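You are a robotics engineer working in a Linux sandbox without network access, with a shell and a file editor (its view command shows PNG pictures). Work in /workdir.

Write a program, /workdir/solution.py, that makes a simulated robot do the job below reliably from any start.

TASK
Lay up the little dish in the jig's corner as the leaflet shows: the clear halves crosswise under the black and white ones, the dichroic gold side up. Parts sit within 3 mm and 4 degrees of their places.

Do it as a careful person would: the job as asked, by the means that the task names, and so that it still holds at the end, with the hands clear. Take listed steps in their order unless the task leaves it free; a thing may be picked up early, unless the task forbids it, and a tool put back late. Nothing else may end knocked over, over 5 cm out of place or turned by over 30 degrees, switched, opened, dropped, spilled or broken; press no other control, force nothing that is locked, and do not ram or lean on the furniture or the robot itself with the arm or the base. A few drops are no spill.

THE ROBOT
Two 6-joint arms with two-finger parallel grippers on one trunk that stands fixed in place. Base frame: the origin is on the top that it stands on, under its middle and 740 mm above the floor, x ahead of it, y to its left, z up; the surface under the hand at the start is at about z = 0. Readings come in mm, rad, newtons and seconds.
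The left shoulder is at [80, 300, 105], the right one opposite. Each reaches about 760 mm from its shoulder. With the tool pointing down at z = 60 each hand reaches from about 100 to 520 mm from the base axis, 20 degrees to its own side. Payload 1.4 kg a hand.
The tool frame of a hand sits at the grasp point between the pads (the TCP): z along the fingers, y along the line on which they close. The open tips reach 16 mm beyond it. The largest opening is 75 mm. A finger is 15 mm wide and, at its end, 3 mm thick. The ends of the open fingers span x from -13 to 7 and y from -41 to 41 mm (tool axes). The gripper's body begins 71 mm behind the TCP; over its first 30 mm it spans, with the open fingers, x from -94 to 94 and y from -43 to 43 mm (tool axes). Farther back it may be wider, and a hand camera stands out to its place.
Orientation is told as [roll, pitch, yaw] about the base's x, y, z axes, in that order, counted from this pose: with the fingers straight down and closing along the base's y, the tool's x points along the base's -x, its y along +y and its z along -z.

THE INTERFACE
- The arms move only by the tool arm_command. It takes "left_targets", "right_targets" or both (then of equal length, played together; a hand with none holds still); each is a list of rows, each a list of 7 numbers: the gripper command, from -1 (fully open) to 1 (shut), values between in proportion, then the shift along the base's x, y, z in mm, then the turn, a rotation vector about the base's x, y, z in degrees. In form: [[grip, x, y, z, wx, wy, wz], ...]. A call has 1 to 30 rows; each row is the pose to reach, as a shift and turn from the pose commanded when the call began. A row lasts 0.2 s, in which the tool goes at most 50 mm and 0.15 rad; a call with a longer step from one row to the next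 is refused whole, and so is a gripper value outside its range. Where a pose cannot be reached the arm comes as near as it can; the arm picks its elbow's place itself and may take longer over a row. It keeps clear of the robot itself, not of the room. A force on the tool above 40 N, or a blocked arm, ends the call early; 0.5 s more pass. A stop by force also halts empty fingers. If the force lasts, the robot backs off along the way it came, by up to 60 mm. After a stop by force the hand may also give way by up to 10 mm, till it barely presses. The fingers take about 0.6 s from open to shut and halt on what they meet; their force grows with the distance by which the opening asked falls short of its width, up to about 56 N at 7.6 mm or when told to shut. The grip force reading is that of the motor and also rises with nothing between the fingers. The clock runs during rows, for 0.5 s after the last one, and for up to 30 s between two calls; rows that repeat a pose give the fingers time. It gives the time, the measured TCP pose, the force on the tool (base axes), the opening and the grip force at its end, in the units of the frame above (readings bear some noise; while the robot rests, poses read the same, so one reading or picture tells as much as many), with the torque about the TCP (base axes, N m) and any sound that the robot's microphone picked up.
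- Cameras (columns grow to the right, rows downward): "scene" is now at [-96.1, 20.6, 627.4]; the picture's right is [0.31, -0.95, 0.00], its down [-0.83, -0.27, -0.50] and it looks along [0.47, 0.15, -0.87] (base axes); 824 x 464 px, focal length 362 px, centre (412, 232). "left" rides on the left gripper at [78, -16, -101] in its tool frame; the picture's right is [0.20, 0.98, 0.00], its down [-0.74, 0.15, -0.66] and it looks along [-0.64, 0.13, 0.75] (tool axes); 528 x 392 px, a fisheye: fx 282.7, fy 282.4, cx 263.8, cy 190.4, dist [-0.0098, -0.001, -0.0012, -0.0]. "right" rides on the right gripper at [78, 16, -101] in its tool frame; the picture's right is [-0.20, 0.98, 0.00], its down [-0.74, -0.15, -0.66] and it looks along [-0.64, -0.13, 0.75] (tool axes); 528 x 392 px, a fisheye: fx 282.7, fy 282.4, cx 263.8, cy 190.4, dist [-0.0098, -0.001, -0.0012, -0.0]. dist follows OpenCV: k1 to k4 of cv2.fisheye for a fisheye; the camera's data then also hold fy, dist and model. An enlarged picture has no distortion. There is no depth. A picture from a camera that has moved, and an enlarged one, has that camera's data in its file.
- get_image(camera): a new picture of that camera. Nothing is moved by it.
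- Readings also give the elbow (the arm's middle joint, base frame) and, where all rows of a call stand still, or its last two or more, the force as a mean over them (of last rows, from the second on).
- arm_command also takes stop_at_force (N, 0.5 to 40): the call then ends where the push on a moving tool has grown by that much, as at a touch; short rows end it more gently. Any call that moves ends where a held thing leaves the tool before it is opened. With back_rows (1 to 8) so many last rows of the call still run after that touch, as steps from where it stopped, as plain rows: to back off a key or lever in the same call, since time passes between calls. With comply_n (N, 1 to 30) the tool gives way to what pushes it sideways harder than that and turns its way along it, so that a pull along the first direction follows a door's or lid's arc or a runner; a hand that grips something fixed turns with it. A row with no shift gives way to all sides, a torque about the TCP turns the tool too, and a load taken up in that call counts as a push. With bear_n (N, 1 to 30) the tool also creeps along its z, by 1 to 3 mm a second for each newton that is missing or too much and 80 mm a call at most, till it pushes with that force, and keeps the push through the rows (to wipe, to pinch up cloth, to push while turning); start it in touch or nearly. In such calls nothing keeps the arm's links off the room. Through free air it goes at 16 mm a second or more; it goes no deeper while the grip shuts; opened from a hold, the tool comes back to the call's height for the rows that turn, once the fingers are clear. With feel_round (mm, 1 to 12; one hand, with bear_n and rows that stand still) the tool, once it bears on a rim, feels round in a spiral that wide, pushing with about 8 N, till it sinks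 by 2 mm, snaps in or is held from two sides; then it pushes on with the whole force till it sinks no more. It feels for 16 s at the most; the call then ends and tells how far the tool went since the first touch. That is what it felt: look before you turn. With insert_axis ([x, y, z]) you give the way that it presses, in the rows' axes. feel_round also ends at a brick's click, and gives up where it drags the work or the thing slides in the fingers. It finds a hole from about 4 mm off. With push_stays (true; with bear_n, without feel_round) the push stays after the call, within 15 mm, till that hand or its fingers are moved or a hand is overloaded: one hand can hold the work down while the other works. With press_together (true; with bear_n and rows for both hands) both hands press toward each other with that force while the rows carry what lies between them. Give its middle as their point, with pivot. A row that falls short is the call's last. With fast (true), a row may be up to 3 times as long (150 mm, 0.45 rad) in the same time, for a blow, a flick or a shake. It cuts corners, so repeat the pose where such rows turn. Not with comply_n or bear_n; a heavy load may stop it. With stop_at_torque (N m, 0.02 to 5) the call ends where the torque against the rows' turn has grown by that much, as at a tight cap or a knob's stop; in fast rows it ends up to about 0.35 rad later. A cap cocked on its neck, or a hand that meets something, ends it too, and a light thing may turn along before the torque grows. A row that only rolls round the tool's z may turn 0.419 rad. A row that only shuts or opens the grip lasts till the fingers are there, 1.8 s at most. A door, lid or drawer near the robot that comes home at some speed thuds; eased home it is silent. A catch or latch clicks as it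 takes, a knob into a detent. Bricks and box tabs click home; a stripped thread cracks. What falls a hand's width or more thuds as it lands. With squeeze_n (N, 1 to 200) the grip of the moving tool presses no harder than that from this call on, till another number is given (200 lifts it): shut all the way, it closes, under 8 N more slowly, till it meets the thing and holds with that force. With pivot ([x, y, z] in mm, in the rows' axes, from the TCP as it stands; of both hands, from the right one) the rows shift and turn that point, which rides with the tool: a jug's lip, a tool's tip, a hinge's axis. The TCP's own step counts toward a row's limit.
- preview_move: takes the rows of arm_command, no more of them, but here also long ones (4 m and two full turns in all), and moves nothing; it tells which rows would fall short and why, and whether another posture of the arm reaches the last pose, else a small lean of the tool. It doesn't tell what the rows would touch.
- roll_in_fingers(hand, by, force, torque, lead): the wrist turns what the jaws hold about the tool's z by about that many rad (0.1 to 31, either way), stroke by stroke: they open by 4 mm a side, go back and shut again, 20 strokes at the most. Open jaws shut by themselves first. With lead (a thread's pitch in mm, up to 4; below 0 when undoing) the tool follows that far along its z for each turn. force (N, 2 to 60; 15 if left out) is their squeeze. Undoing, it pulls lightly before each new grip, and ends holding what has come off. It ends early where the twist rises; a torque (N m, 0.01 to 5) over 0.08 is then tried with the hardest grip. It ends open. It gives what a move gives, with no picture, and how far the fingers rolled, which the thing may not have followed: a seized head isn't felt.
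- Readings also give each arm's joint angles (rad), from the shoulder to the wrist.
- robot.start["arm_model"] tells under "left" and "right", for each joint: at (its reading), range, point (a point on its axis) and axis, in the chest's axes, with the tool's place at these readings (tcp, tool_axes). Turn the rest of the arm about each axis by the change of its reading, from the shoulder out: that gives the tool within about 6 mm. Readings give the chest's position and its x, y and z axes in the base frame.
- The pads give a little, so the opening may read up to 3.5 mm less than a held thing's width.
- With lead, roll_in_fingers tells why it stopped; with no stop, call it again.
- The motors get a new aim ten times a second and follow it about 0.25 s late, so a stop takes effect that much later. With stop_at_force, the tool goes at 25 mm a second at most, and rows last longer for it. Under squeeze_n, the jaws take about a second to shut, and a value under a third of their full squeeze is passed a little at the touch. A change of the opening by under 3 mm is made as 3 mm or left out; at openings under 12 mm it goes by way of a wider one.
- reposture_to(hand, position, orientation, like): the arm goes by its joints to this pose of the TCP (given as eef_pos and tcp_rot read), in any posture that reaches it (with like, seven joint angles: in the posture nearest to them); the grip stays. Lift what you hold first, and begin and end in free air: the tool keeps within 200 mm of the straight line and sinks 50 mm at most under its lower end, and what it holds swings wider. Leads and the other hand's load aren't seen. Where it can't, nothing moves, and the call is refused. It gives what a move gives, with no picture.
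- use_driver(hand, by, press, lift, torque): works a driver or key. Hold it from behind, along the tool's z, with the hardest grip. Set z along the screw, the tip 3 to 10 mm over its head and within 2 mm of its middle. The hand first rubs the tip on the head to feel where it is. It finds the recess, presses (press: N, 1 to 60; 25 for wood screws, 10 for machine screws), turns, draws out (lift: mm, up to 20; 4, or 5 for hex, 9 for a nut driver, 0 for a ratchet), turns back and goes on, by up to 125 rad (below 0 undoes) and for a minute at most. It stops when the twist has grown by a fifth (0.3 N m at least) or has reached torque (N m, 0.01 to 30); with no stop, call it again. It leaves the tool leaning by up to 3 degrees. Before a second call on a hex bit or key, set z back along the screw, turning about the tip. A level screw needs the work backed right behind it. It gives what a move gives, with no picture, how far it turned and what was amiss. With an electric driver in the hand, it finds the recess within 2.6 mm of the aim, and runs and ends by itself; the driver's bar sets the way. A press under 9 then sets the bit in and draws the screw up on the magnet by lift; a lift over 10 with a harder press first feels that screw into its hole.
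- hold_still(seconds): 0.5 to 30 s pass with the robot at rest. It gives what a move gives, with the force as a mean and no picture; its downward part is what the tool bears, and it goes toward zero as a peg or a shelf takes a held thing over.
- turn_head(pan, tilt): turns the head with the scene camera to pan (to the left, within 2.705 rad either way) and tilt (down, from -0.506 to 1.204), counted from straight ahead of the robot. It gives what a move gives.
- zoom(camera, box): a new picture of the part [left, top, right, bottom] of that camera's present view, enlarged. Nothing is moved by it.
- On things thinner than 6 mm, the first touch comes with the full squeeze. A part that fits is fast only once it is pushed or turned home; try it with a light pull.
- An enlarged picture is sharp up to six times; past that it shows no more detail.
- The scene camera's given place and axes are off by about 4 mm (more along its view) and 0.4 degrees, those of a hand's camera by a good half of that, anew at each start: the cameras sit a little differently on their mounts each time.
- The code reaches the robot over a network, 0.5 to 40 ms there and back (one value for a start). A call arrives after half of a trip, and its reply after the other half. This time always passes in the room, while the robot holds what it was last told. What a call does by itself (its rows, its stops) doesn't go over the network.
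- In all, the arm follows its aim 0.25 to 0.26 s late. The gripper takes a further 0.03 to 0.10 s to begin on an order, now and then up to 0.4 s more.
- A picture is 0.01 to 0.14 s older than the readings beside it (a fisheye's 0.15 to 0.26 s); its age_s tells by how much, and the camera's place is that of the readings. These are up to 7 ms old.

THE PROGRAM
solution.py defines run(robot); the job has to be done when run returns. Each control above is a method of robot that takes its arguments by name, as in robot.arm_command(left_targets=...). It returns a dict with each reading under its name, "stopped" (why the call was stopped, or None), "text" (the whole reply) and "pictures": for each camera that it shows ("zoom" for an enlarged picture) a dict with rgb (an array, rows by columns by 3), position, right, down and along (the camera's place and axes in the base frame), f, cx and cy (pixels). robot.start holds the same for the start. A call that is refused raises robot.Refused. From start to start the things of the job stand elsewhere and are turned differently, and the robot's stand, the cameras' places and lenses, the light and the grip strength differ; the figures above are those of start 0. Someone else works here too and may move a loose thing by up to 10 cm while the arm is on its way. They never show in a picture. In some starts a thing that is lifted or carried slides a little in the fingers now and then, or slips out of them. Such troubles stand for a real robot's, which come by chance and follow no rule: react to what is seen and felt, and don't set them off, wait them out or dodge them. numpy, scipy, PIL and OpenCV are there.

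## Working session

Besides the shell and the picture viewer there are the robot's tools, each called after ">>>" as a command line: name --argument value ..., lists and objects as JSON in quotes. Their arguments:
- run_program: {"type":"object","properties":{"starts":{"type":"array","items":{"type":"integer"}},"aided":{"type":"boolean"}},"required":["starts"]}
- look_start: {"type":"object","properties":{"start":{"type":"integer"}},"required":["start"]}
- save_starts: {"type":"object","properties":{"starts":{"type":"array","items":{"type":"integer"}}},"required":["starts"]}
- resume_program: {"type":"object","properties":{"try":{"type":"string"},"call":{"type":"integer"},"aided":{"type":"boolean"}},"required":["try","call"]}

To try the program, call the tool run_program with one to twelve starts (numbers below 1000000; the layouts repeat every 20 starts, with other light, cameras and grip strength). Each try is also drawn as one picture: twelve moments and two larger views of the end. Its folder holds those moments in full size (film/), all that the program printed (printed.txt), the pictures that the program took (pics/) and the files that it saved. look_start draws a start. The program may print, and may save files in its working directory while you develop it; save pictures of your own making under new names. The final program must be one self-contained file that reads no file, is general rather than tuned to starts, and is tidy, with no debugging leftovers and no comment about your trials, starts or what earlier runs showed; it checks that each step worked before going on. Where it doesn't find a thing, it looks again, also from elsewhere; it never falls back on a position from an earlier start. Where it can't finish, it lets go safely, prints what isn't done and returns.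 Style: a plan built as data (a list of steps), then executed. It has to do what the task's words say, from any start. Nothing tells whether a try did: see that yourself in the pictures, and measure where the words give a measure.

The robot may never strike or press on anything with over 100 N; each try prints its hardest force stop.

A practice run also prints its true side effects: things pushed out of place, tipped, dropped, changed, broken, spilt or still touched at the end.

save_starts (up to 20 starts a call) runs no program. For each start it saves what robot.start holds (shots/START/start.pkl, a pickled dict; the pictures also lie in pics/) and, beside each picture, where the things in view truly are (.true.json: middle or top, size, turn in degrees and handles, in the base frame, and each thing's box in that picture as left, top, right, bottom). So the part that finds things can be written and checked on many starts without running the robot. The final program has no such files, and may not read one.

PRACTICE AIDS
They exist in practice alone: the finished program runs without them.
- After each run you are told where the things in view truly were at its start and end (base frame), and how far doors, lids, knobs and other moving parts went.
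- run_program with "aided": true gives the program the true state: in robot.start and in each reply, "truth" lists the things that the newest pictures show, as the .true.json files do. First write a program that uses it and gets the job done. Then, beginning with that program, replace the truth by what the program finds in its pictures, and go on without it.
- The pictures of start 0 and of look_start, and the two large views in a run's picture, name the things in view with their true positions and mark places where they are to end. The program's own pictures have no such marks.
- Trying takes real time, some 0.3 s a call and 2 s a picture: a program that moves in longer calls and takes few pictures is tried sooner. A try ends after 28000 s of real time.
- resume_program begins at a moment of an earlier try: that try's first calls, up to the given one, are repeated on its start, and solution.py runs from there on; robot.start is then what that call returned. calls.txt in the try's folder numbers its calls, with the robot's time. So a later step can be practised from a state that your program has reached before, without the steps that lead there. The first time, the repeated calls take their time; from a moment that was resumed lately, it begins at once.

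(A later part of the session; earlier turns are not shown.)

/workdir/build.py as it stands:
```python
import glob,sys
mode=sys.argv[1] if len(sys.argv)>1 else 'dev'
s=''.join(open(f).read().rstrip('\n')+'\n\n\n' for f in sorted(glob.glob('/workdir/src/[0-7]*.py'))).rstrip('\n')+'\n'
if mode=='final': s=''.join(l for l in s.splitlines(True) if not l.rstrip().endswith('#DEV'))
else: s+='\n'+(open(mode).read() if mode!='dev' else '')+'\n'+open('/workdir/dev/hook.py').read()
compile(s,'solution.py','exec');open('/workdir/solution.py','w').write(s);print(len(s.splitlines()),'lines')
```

```bash
cd /workdir; python3 build.py final; grep -n "note(\|PEEK\|#DEV" solution.py | head; awk 'length>140{print FILENAME": "FNR": "length}' solution.py; python3 -m pyflakes solution.py 2>&1 | head; cat src/60_work.py
```

```text
1962 lines
python3.13: No module named pyflakes
# ---------------------------------------------------------------- handling the pieces

SQUEEZE = 15.0
FINGER_END = FINGER[0][2]  # a finger's thickness at its end
LEANS = (0, 8, -8, 16, -16)  # leaning the hand about its closing line adds reach
WIDE_GAP, NARROW_GAP, RELEASE_GAP = 8.0, 3.5, 3.0  # from each open finger to the piece
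PUSH_OPENING, PUSH_GAP, OVERTRAVEL, SHOVE = 14.0, 4.5, 2.5, 20.0
MARGIN = 2.5  # round the fingers, where there is a choice
LEEWAY = 60.0  # from the fingertips to the leaflet and the like
CLEARANCES = (82, 72, 60)  # from the hand to the upper arm, by rising risk that the robot stops short of itself
SCOOP_LEAN, TOPPLE_LEAN = -35, 45  # the hand leans no further than these over the table
TOPPLE_WAY = [(-30, 0, 0), (-60, 0, 0), (-85, 0, 4), (-100, 0, 25)]  # a row each


@dataclass(frozen=True)
class Footing:
    """What is under the fingertips. They go to height over it, give or take window; after a miss they try a step
    further, and higher than shallowest over a piece's underside their grip is unsafe."""
    height: float
    window: tuple
    step: float
    shallowest: float


AIR, FIRM = Footing(-1.6, (-1.0, 1.0), 1.5, 0.5), Footing(0.5, (-1.2, 1.2), 0.3, 2.1)
GLASS = Footing(1.3, (-0.5, 0.5), 0.3, 2.1)  # fingers that rub on loose glass drag it along


def hand_over(frame, lean):
    """The fingertips closing along a frame's y, leaning, with their lowest corner in its x-y plane."""
    lean = np.radians(lean)
    return frame @ pose(turn([0, -lean, 0]) @ TOOL_DOWN, (0, 0, 5 * abs(np.sin(lean))))


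def lowest(hand, opening):
    """The height of the fingertips' lowest corner."""
    corners = np.vstack([finger(opening, side, FINGER[:1]) for side in (-1, 1)]) + [0, 0, PAD_OVERHANG]
    return carry(hand, corners)[:, 2].min()


@dataclass
class Grasp:
    """A way to carry a piece: the hand's pose in the piece's frame, and that frame at both ends."""
    arm: Arm
    hand: np.ndarray
    width: float
    gap: float
    footing: Footing
    source: np.ndarray
    target: np.ndarray

    @property
    def is_short(self):
        """Whether the piece only has to be set right where it lies."""
        step = gap(self.target, self.source)
        return norm(step[:2]) < 9 and abs(step[2]) < 1 and norm(step[3:]) < 20


@dataclass
class Load:
    """A piece in the fingers; held is its pose in the frame of the fingertips."""
    piece: Piece
    held: np.ndarray
    width: float


class Worker:
    def __init__(self, bench):
        self.bench = bench
        self.snags = []  # poses of a hand in which something went wrong
        self.shoves = []  # where a piece lay when it was shoved, and the side that was pushed

    # ---- choosing how

    def floor(self, piece, hand, opening, room):
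        """For fingers that close from room further out: how far things reach above them, the footing that those
        give, and whether anything higher is within the margin."""
        reach = opening / 2 + np.linspace(1.5, room + FINGER_END, 6)
        points = carry(hand, [(x, y, z) for x, z in FINGER_EDGE for y in (*-reach, *reach)])
        fixed, blocks = self.bench.fixed, self.bench.blocks(piece)
        firm, floor, near = ((height_map(things, points, grow) - points[:, 2]).max()
                             for things, grow in ((fixed, 0), (blocks, 0), (blocks, MARGIN)))
        return floor, AIR if floor < -2 else GLASS if floor > firm else FIRM, near > max(floor, -3.5) + 1.5

    def snags_at(self, hand):
        return sum(norm(gap(hand, snag)[:3]) < 5 and norm(gap(hand, snag)[3:]) < 22 for snag in self.snags)

    def ease(self, arm, hand, risk):
        """How well an arm reaches a pose and sees its landmark from there; None where it doesn't reach."""
        if norm((hand[:3, 3] - arm.linkage.base)[:2]) > 540:
            return None
        room, clearance = np.min([arm.linkage.room(raised(hand, height)) for height in (0, 45)], 0)
        if room < 0.02 or clearance < CLEARANCES[risk]:
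            return None
        fixture = self.bench.nearest(hand[:3, 3])[0]
        if fixture.distance(hand[:3, 3]) > 0 and read_chart(self.bench.leeway, hand[None, :3, 3])[0] < LEEWAY:
            return None
        rays = carry(inverse(hand @ arm.mount) @ fixture.pose, fixture.edges[:, :3])
        return (rays[:, 2] > 0.72 * norm(rays)).mean() + 3 * min(room, 0.2)

    def best(self, arm, options, risk=1):
        """Of (hand pose, anything) pairs the one that an arm does most easily, after its ease."""
        rated = [(self.ease(arm, hand, risk), hand, extra) for hand, extra in options]
        return max((r for r in rated if r[0] is not None), key=lambda r: r[0], default=None)

    def plan_carry(self, piece, source, target):
        """The plainest grasp with room for the fingers at both ends, or None."""
        kind = piece.kind
        turns = [flat(0, 0, angle) for angle in range(0, 360, kind.period)]
        for (shift, angle, width), gap_, lean, risk in sorted(product(kind.grips, (WIDE_GAP, NARROW_GAP), LEANS, range(3)), key=lambda o: (
                abs(o[0][0]) / kind.size[0] * 15 + o[0][1] / 45 + (WIDE_GAP - o[1]) / 2 + abs(o[2]) / 10 + 6 * o[3])):
            grip, starts, ends = flat(shift, 0, angle), [], []
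            for T in turns:
                hand = hand_over(source @ T @ grip, lean)
                floor, footing, tight = self.floor(piece, hand, width, gap_)
                if floor < 1 and (footing, gap_) != (GLASS, WIDE_GAP) and tight + self.snags_at(hand) <= risk:
                    deeper = kind.is_round and footing == AIR  # fingers that meet a dome ride up on it
                    starts.append((raised(hand, max(floor, 0) + footing.height - deeper), (source @ T, footing)))
                hand = hand_over(target @ T @ grip, lean)
                floor, _, tight = self.floor(piece, hand, width, RELEASE_GAP)
                if floor < 1.3 and tight + self.snags_at(hand) <= risk:
                    ends.append((hand, target @ T))
            rated = [(arm, self.best(arm, starts, risk), self.best(arm, ends, risk)) for arm in self.bench.arms]
            rated = [r for r in rated if r[1] and r[2]]
            if rated:
                arm, (_, hand, (start, footing)), (_, _, end) = max(rated, key=lambda r: r[1][0] + r[2][0])
                if norm(gap(end, start)[:3]) < 9:  # it only has to be set right: by the least turn
                    end = min((T for _, T in ends), key=lambda T: norm(gap(T, start)))
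                note("grasp", name=kind.name, side=arm.side, shift=shift, angle=angle, gap=gap_, lean=lean, risk=risk, foot=footing.height, at=start[:3, 3], to=end[:3, 3])  #DEV
                return Grasp(arm, inverse(start) @ hand, width, gap_, footing, start, end)
        return None

    def plan_aside(self, piece, target=None):
        """A grasp that takes a piece to a free place, from where an arm can take it on to target."""
        for free_spots in (self.bench.spots_on_rests, self.bench.spots_on_table):
            spots = free_spots(piece)
            reach = np.array([norm(spots - arm.linkage.base) for arm in self.bench.arms])
            far = norm(spots - piece.pose[:3, 3]) if target is None else reach.max(0)
            spots = spots[[k for k in np.argsort(far) if 200 < reach[:, k].min() and far[k] < 450]]
            for spot, yaw in product(spots[:30:3], (0, 90)):
                between = flat(*spot[:2], yaw, spot[2])
                grasp = self.plan_carry(piece, piece.pose, between)
                if grasp and (target is None or self.plan_carry(piece, between, target)):
                    return grasp
        return None

    def plan_scoop(self, piece, source, arm):
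        """The best grip in which the hand leans far back, over bare table, as best gives it."""
        options = []
        for start in (source @ flat(0, 0, angle) for angle in range(0, 360, piece.kind.period)):
            hand = hand_over(start, SCOOP_LEAN)
            if self.bench.bare_round(carry(start, box_corners((65, 100), (0,), (0,))), piece).min() > 50 and not self.snags_at(hand):
                floor, footing, _ = self.floor(piece, hand, piece.kind.size[1], WIDE_GAP)
                if floor < 1:
                    options.append((raised(hand, max(floor, 0) + footing.height), (start, footing)))
        return self.best(arm, options, 0)

    def plan_stretch(self, piece, arm):
        """A frame on the table behind which it is widely bare, and along which an arm can draw its hand back; or None."""
        frames = [flat(*spot[:2], yaw) for spot in footprint(340, 1200, 25) + (320, 0, 0) for yaw in range(0, 360, 20)
                  if 200 < norm(spot - arm.linkage.base) < 540]
        room = self.bench.bare_round(np.array([carry(T, box_corners(range(-200, 1, 25), (0,), (0,))) for T in frames]), piece).min(1)
        rated = [(self.bench.jig.distance(T[:3, 3]) / 20 - min(bare, 70), T) for T, bare in zip(frames, room) if bare > 40]
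        for _, T in sorted(rated, key=lambda r: r[0]):
            if all(self.ease(arm, hand_over(T @ pose(position=way), TOPPLE_LEAN), 0) for way in ((0, 0, 0), TOPPLE_WAY[-1])):
                return T
        return None

    def plan_overturn(self, piece):
        """A grasp that stands a piece on its end, or else one that takes it to where that can be done; or None."""
        stretches = {arm: self.plan_stretch(piece, arm) for arm in self.bench.arms}
        arms = [arm for arm in stretches if stretches[arm] is not None]
        for arm in arms:
            scoop = self.plan_scoop(piece, piece.pose, arm)
            if scoop:
                _, hand, (start, footing) = scoop
                target = hand_over(stretches[arm], TOPPLE_LEAN) @ inverse(hand) @ start
                note("grasp", name=piece.kind.name, side=arm.side, topple=stretches[arm][:2, 3], yaw=yaw_of(stretches[arm]), at=start[:3, 3], start=yaw_of(start))  #DEV
                return Grasp(arm, inverse(start) @ hand, piece.kind.size[1], WIDE_GAP, footing, start, target)
        places = [flat(*spot[:2], yaw) for spot in self.bench.spots_on_table(piece, 30) for yaw in range(0, piece.kind.period, 45)]
        rated = [(scoop[0], T) for T in places for arm in arms for scoop in [self.plan_scoop(piece, T, arm)] if scoop]
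        rated.sort(key=lambda r: norm(gap(r[1], piece.pose)[:2]) / 400 - r[0])
        return next(filter(None, (self.plan_carry(piece, piece.pose, T) for _, T in rated[:40:4])), None)

    # ---- moving by sight

    def steer(self, arm, goal, within, window, seen=None):
        """Brings the fingertips to goal(), to within so many mm sideways and into a window (low, high) in height.

        seen(view) may change the goal after each look."""
        def there(slack):
            off = gap(arm.pose, raised(goal(), floor)) / slack
            return norm(off[:2]) < within and window[0] < off[2] < window[1] and norm(off[3:]) < 1.2

        arm.strain, floor = min(arm.strain, 0.0), 0.0
        for slack in 1 + np.arange(8) / 10:
            for _ in range(4):
                arm.go(raised(goal(), floor), tries=1, stride=8)
                if there(slack) or arm.strain > TOUCH:
                    break
            view = self.bench.look(arm)
            if seen:
                seen(view)
            note("steer", k=slack, off=gap(arm.pose, raised(goal(), floor)), strain=arm.strain)  #DEV
            if arm.strain > TOUCH:  # the hand has met something
                floor = arm.pose[2, 3] - goal()[2, 3]
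                arm.go(raised(arm.pose, arm.strain - LIGHT_TOUCH), tries=1)
                if floor > 3 + 2 * np.sqrt(arm.doubt[2, 2]):
                    raise Trouble("something is under the fingers")
            if there(slack):
                return
        raise Trouble("the hand doesn't come to its place")

    def approach(self, arm, hand, height):
        self.bench.arms[arm is self.bench.arms[0]].park()
        arm.travel(raised(hand, height))
        return self.bench.look(arm)

    # ---- picking up and laying down

    def pick(self, piece, grasp):
        arm, bench, footing = grasp.arm, self.bench, grasp.footing
        piece.pose = grasp.source
        radius = 12 if bench.nearest(piece.pose[:3, 3])[0].distance(piece.pose[:3, 3]) < 0 else 35
        opening = min(75, grasp.width + 2 * grasp.gap)
        faint = piece.kind == CLEAR and bench.in_jig(piece)  # among the jig's lines only the head makes it out

        def goal():
            return piece.pose @ grasp.hand

        def measure(view):
            sight = bench.sight(piece, view)
            if not (faint or bench.confirm(piece, sight) or bench.search(piece, sight, piece.pose, radius, 12, 0.55)):
                bench.belied.append(copy(piece))
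                raise Trouble(f"the {piece.kind.name} isn't where it was")
            if norm(gap(piece.pose, grasp.source)) > radius:
                raise Trouble(f"the {piece.kind.name} has moved")

        def check(view):
            pro, contra = bench.sight(piece, view).votes(piece.pose)
            if contra > max(pro, 0.3):
                measure(view)

        def refine(view):
            if faint or not bench.confirm(piece, bench.sight(piece, view), 0.25):
                check(view)

        arm.set_grip(75)
        measure(self.approach(arm, goal(), 50))
        arm.set_grip(opening)
        self.snags.append(goal())
        deeper = 0.0
        for _ in range(3):
            self.steer(arm, lambda: raised(goal(), 14), 2.5, (-3, 3), refine)
            self.steer(arm, lambda: raised(goal(), -deeper), 1.2, footing.window, check)
            if footing == FIRM:
                arm.touch_down()
            arm.set_grip(grasp.width - 6, squeeze_n=SQUEEZE)  # no further: fingers that miss could tip the piece up
            arm.set_grip(0 if arm.holds(grasp.width) else grasp.width - 6)
            off = (inverse(goal()) @ arm.pose)[:3, 3]
            hand = grasp.hand @ pose(position=(off[0], 0, footing.height if footing == FIRM else off[2]))
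            note("gripped", name=piece.kind.name, opening=arm.opening, off=off, tips=lowest(hand, grasp.width))  #DEV
            if arm.holds(grasp.width) and (grasp.is_short or lowest(hand, grasp.width) < footing.shallowest):
                arm.load = Load(piece, inverse(hand), grasp.width)
                self.snags.pop()
                return
            deeper += footing.step * (-1 if arm.opening > grasp.width + 1.5 else 1)
            arm.set_grip(max(13, opening))
            arm.go(raised(arm.pose, 14), tries=1, stride=5)
        raise Trouble(f"the fingers missed the {piece.kind.name}")

    def measure_load(self, arm, view):
        """Sees how the piece sits in the fingers: it can slide along them and swing about their closing line."""
        load = arm.load
        sight, axes = self.bench.sight(load.piece, view), np.kron(np.eye(2), load.held[:3, :3].T)
        swing, twist = (4, 0.5) if load.piece.kind.is_half else (0.01, 0.01) if load.piece.kind.is_round else (1, 1)
        T = sight.fit(arm.pose @ load.held, axes @ spread(4, 0.7, 0.5, 0.3, swing, twist) @ axes.T)
        pro, contra = sight.votes(T)
        note("load", name=load.piece.kind.name, pro=pro, contra=contra, d=gap(inverse(arm.pose) @ T, load.held))  #DEV
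        if pro > 0.06 and contra < 0.4 * pro:
            load.held = inverse(arm.pose) @ T

    def lay(self, grasp):
        arm, load = grasp.arm, grasp.arm.load

        def goal():
            """Neither the piece nor the fingertips quite touch: fingers that rub would drag the glass below."""
            hand = grasp.target @ inverse(load.held)
            return raised(hand, max(1.0, 2 + grasp.target[2, 3] - lowest(hand, load.width)))

        if grasp.is_short:
            arm.go(raised(arm.pose, 2.5), tries=1)
        else:
            self.measure_load(arm, self.approach(arm, goal(), 30))
            self.steer(arm, lambda: raised(goal(), 8), 2.5, (-3, 3), lambda view: self.measure_load(arm, view))
        in_jig = self.bench.jig.distance(grasp.target[:3, 3]) < 0
        self.steer(arm, goal, 0.8 if in_jig and not load.piece.kind.is_half else 1.5, (-0.8, 1.2))
        self.release(arm)

    def release(self, arm):
        load, T = arm.load, arm.pose @ arm.load.held
        load.piece.pose = load.piece.kind.settled(self.bench.blocks(load.piece), *T[:2, 3], yaw_of(T))
        arm.load = None
        arm.set_grip(max(13, load.width + 2 * RELEASE_GAP))
        note("released", name=load.piece.kind.name, at=(inverse(self.bench.jig.pose) @ T)[:3, 3], tips=arm.pose[2, 3])  #DEV
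        arm.go(raised(arm.pose, 14), tries=1, stride=5)

    def topple(self, grasp):
        """Stands the held piece on its end, nearly upright, and lets go on the move: it falls on its other face."""
        arm, piece = grasp.arm, grasp.arm.load.piece
        hand = raised(grasp.target, -carry(grasp.target, piece.kind.shape)[:, 2].min()) @ inverse(arm.load.held)
        arm.rise(75)
        self.approach(arm, hand, 75 - hand[2, 3])
        arm.go(raised(hand, 25))
        self.bench.look(arm)
        arm.go(raised(hand, 4), tries=1, stride=6)
        arm.touch_down()
        note("topple", tips=arm.pose[:3, 3], want=hand[:3, 3], tilt=tilt_of(arm.pose), strain=arm.strain)  #DEV
        if globals().get("PEEK"): arm.picture()  #DEV
        back = flat(0, 0, yaw_of(hand) + 180)
        piece.pose = flat(*(hand[:3, 3] + carry(back, TOPPLE_WAY[1]))[:2])
        arm.open_on_the_way([pose(position=carry(back, way)) @ arm.pose for way in TOPPLE_WAY])
        self.bench.locate(piece)

    def carry_piece(self, piece, grasp):
        self.pick(piece, grasp)
        try:
            (self.topple if tilt_of(grasp.target) > 45 else self.lay)(grasp)
        except Trouble:
            if grasp.arm.holds(grasp.width):  # a slip says nothing against the way it was tried
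                self.snags.append(grasp.target @ grasp.hand)
            raise

    def let_go(self):
        """Sets down what a hand still holds, right where it is, and frees the fingers."""
        for arm in self.bench.arms:
            if arm.load and arm.holds(arm.load.width):
                T, piece = arm.pose @ arm.load.held, arm.load.piece
                resting = piece.kind.settled(self.bench.blocks(piece), *T[:2, 3], yaw_of(T))
                drop = T[2, 3] - carry(resting, slab(piece.kind.size))[:, 2].max()
                steps = int(np.ceil(drop / 5))
                with suppress(Trouble):
                    for _ in range(steps):
                        if arm.strain < TOUCH:
                            arm.go(raised(arm.pose, -drop / steps), tries=1)
            if arm.load:
                self.release(arm)

    # ---- pushing

    def plan_push(self, piece, outward):
        """The arm, its pose, the footing and the point for a push on the side of a piece that faces outward, or None."""
        size, T = piece.kind.size, piece.pose
        depth = min(size[k] / 2 / max(abs(T[:3, k] @ outward), 1e-6) for k in (0, 1))
        side = T[:3, 3] + depth * outward
        side[2] = level_of(T, side)
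        frame = flat(*(side + (PUSH_GAP + FINGER_END + PUSH_OPENING / 2) * outward)[:2],
                     np.degrees(np.arctan2(outward[1], outward[0])) + 90, side[2])
        for lean in LEANS:
            options = []
            for T in (flat(0, 0, angle) for angle in (0, 180)):
                floor, footing, _ = self.floor(piece, hand_over(frame @ T, lean), PUSH_OPENING - 3, PUSH_GAP - 1.5)
                height, roll = (1.6, -2.0) if footing == GLASS else (1.0, 0.0)  # the idle finger stays off the glass
                hand = hand_over(frame @ nudge([0, 0, max(floor, -3) + height, roll, 0, 0]) @ T, lean)
                if floor < 1 and not self.snags_at(hand):
                    options.append((hand, footing))
            rated = [(self.best(arm, options), arm) for arm in self.bench.arms]
            rated = [(best[0] + 0.5 * (not arm.parked), arm, *best[1:]) for best, arm in rated if best]
            if rated:
                return (*max(rated, key=lambda r: r[0])[1:], side)
        return None

    def push(self, piece, outward, way):
        """Slides a piece against outward by up to way. The hand stands still and one opening finger does the
        pushing, which is far steadier than the arm. Returns whether there was room for the fingers."""
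        plan = self.plan_push(piece, outward)
        if plan is None:
            return False
        arm, hand, footing, side = plan
        self.snags.append(hand)
        self.approach(arm, hand, 30)
        arm.set_grip(PUSH_OPENING)
        self.steer(arm, lambda: raised(hand, 9), 2.0, (-3, 3))
        self.steer(arm, lambda: hand, 1.5, footing.window if footing == GLASS else (-1.0, 0.8))
        self.snags.pop()
        before = arm.pose[:3, 3]
        ahead = (before - side) @ outward - FINGER_END
        opening = min(75, 2 * (ahead + way + OVERTRAVEL))
        arm.set_grip(opening)
        yielded = max(0, (arm.pose[:3, 3] - before) @ outward)
        note("pushed", name=piece.kind.name, side=arm.side, way=way, tips=lowest(arm.pose, arm.opening), want=opening, got=arm.opening, yielded=yielded)  #DEV
        arm.set_grip(max(PUSH_OPENING, arm.opening - 2 * (yielded + 2)))
        arm.go(raised(arm.pose, 14), tries=1, stride=5)
        piece.pose = pose(position=-min(way, opening / 2 - ahead) * outward) @ piece.pose
        return True

    def can_take(self, piece, T):
        """Whether there is ample room for the fingers round a piece at T."""
        for (shift, angle, width), side in product(piece.kind.grips, (0, 180)):
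            hand = hand_over(T @ flat(shift, 0, angle + side), 0)
            floor, _, tight = self.floor(piece, hand, width, NARROW_GAP)
            if floor < 1 and not (tight or self.snags_at(hand)) and any(self.ease(arm, hand, 1) for arm in self.bench.arms):
                return True
        return False

    def shove(self, piece):
        """Slides a piece that the fingers can't get round toward the nearest place where they can, or else the way that is
        free for longest. Returns whether it could."""
        blocks, options = self.bench.blocks(piece), []
        for outward in (flat(0, 0, yaw_of(piece.pose) + angle)[:3, 0] for angle in range(0, 360, 90)):
            T, way, arrived = piece.pose, 0, False
            while way < 150 and not arrived:
                level, T = T[2, 3], piece.kind.settled(blocks, *(T[:3, 3] - 7 * outward)[:2], yaw_of(piece.pose))
                if T[2, 3] > level + 1:
                    break
                way, arrived = way + 7, self.can_take(piece, T)
            tried = sum(norm(at - piece.pose[:3, 3]) < 12 and side @ outward > 0.8 for at, side in self.shoves)
            options.append(((way if arrived else 1000 - way) + 1000 * tried, way, outward))
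        note("shove", options=[o[0] for o in options])  #DEV
        for _, way, outward in sorted(options, key=lambda o: o[0]):
            at = piece.pose[:3, 3]
            if way and self.push(piece, outward, min(way, SHOVE)):
                self.shoves.append((at, outward))
                return True
        return False
```

```bash
cd /workdir; cat src/70_job.py; cat src/00_head.py
```

```text
# ---------------------------------------------------------------- the job

@dataclass(eq=False)
class Step:
    """A piece and its place in the jig's frame: x, y, yaw and the height of its underside."""
    kind: Kind
    place: tuple
    piece: Piece = None
    tries: int = 0
    corrections: int = 0  # the tries that began with the piece about in its place


def make_plan():
    """The leaflet's steps, in its order."""
    base, top, trim = PAPER_TOP, PAPER_TOP + 3, PAPER_TOP + 6
    return [Step(CLEAR, (50, -25, 0, base)), Step(CLEAR, (50, -75, 0, base)),
            Step(BLACK, (25, -50, 90, top)), Step(WHITE, (75, -50, 90, top)),
            Step(BROAD, (25, -14, 0, trim)), Step(SLIM, (25, -88, 0, trim)),
            Step(OBLONG, (25, -41, 0, trim)), Step(SQUARE, (25, -68, 0, trim)),
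            Step(PEBBLE, (75, -25, 0, trim)), Step(PEBBLE, (75, -75, 0, trim))]


OUTWARD = np.array([[1.0, 0, 0], [0, -1.0, 0]])  # away from each of the two fences, in the jig's frame
PLAY = flat(0.4, -0.4)  # the places begin this far from the fences
SIDE_ROOM, END_ROOM = 9.0, 6.0  # a half is laid down this far from its place, for the fingers, then pushed home
MOST_TRIES, MOST_SETBACKS, MOST_ACTIONS = 20, 7, 90  # for a step, in a row, in all


class Job:
    """Carries out a plan: after every action it looks at the jig and takes up the first step that isn't done."""

    def __init__(self, robot, plan):
        self.plan = plan
        for step in plan:
            step.piece = Piece(step.kind)
        self.bench = Bench(robot, [step.piece for step in plan])
        self.worker = Worker(self.bench)
        self.handled = None  # the piece that an action under way concerns

    def error(self, step):
        """The piece's offsets from its place: away from each fence, in height, and in yaw."""
        T = inverse(self.bench.jig.pose @ PLAY) @ step.piece.pose
        shift = T[:3, 3] - flat(*step.place)[:3, 3]
        offsets = OUTWARD @ shift
        if step.kind.is_half:  # the fences let it come no nearer
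            offsets = np.where(offsets > -3.5, np.maximum(offsets, 0), offsets)
        return offsets, shift[2], 0 if step.kind.is_round else wrap(yaw_of(T) - step.place[2], step.kind.period)

    def is_level(self, step):
        piece = step.piece
        return piece.pose is not None and piece.kind == step.kind and abs(self.error(step)[1]) < 1.5 and tilt_of(piece.pose) < 2.5

    def is_done(self, step):
        if not self.is_level(step):
            return False
        offsets, _, yaw = self.error(step)
        if step.corrections > 2:
            return norm(offsets) < 2.8 and abs(yaw) < 3.5
        built_on = any(later.tries for later in self.plan[self.plan.index(step) + 1:])
        return norm(offsets) < (2.5 if not step.kind.is_half else 2.1 if built_on else 1.5) and abs(yaw) < 2.6

    def can_slide_home(self, step):
        if not (step.kind.is_half and self.is_level(step)):
            return False
        offsets, _, yaw = self.error(step)
        return offsets.min() >= 0 and offsets.max() < 65 and abs(yaw) < 15

    def share_out(self):
        """Of two like pieces, the earlier step gets the one that is nearer to being in place."""
        for first, second in combinations(self.plan, 2):
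            if first.kind == second.kind and not self.is_done(first):
                costs = []
                for _ in range(2):
                    known = first.piece.pose is not None
                    costs.append((not known, not self.can_slide_home(first), known and norm(self.error(first)[0])))
                    first.piece, second.piece = second.piece, first.piece
                if costs[1] < costs[0] and not (self.is_done(second) and not second.kind.is_half):
                    first.piece, second.piece = second.piece, first.piece

    def slide_home(self, step):
        """Pushes a half into the corner: sideways, by way of its neighbour if that is laid, then lengthwise.

        Returns whether there was room for the push that it needed most."""
        sideways, worst = int(step.place[2] == 0), self.error(step)[0].argmax()
        outer = [s for s in self.plan if s.place[3] == step.place[3] and self.can_slide_home(s)][-1]
        for pushed, axis in ((outer, sideways), (step, 1 - sideways)):
            offsets, _, yaw = self.error(pushed)
            outward = self.bench.jig.pose[:3, :3] @ OUTWARD[axis]
            if self.worker.push(pushed.piece, outward, offsets[axis]):
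                if self.error(pushed)[0][axis] < 1:
                    pushed.piece.pose = pushed.piece.pose @ flat(0, 0, -yaw)
                if pushed is not step:
                    step.piece.pose = pose(position=-self.error(step)[0][axis] * outward) @ step.piece.pose
            elif axis == worst:
                return False
        return True

    def landing(self, step):
        """Where a piece is laid down."""
        room = ((END_ROOM, SIDE_ROOM) if step.place[2] == 0 else (SIDE_ROOM, END_ROOM)) if step.kind.is_half else (0, 0)
        return self.bench.jig.pose @ PLAY @ pose(position=np.array(room) @ OUTWARD) @ flat(*step.place)

    def obstacle(self, step):
        """A piece that has to go before this step's piece can be carried to its place, or None."""
        later = [s.piece for s in self.plan[self.plan.index(step) + 1:] if s.piece.pose is not None]
        grown = np.add(step.kind.size[:2], (4, 14) if step.kind.is_half else 2)
        spots = carry(self.landing(step), footprint(*grown, 3))
        found = next((piece for piece in later if height_map([piece.block], spots).max() > step.place[3] + 1), step.piece)
        for _ in self.plan:
            found = next((piece for piece in self.bench.others(found) if piece.lies_on(found)), found)
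        return None if found is step.piece else found

    def advance(self, step):
        """Does the next thing that brings a step's piece nearer to its place."""
        worker, piece = self.worker, step.piece
        if piece.pose is None:
            self.bench.locate(piece)
            if piece.pose is None:
                step.tries += MOST_TRIES // 3
                raise Trouble(f"the {step.kind.name} can't be found")
        elif not (self.can_slide_home(step) and self.slide_home(step)):
            obstacle, target = self.obstacle(step), self.landing(step)
            self.handled = piece = obstacle or piece
            if obstacle:
                grasp = worker.plan_aside(piece)
            elif piece.kind.overturn:
                grasp = worker.plan_overturn(piece)
            else:
                grasp = worker.plan_carry(piece, piece.pose, target) or worker.plan_aside(piece, target)
            if grasp:
                worker.carry_piece(piece, grasp)
            elif not worker.shove(piece):
                raise Trouble(f"there is no way to take the {piece.kind.name}")
            self.handled = None

    def recover(self):
        """Frees the hands and looks for the fixtures and the piece last handled; what is in the jig is left to inspect."""
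        self.worker.let_go()
        self.bench.survey()
        if self.handled and not self.bench.in_jig(self.handled):
            self.bench.locate(self.handled)
        self.handled = None

    def undone(self):
        return [step for step in self.plan if not (self.bench.fixtures and self.is_done(step))]

    def execute(self):
        self.bench.take_stock()
        note("stock", pieces=[(p.kind.name, p.pose) for p in self.bench.pieces], fixtures=[f.pose for f in self.bench.fixtures])  #DEV
        setbacks = 0
        for _ in range(MOST_ACTIONS):
            try:
                if setbacks:
                    self.recover()
                self.bench.inspect()
                self.share_out()
                step = next(iter(self.undone()), None)
                note("state", errors=[(s.kind.name[:3], *np.round(self.error(s)[0], 1).tolist(), round(float(self.error(s)[2]), 1)) for s in self.plan if s.piece.pose is not None and norm(self.error(s)[0]) < 40])  #DEV
                if step is None or step.tries >= MOST_TRIES:
                    return
                step.tries += 1
                step.corrections += self.is_level(step) and norm(self.error(step)[0]) < 15
                self.advance(step)
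                setbacks = 0
            except Trouble as trouble:
                note("TROUBLE", why=str(trouble))  #DEV
                setbacks += 1
                if setbacks == MOST_SETBACKS:
                    raise
                print(f"Starting over with this step: {trouble}.")

    def finish(self):
        for action in (self.worker.let_go, *(arm.park for arm in self.bench.arms)):
            with suppress(Trouble):
                action()


def run(robot):
    job = Job(robot, make_plan())
    try:
        job.execute()
    except Trouble as trouble:
        print(f"Stopping: {trouble}.")
    job.finish()
    undone = job.undone()
    print("Not in place: " + ", ".join(step.kind.name for step in undone) + "." if undone else "The dish is laid up.")
"""Lays up the little glass dish in the jig's corner.

The head camera finds the jig and the two rests. The arms' readings are only rough, so near the work each
hand matches the jig's or a rest's edges in its own camera and steers its fingertips by that.
"""
from contextlib import suppress
from copy import copy
from dataclasses import dataclass, replace
from itertools import combinations, islice, product

import cv2
import numpy as np
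from scipy.spatial.transform import Rotation
```

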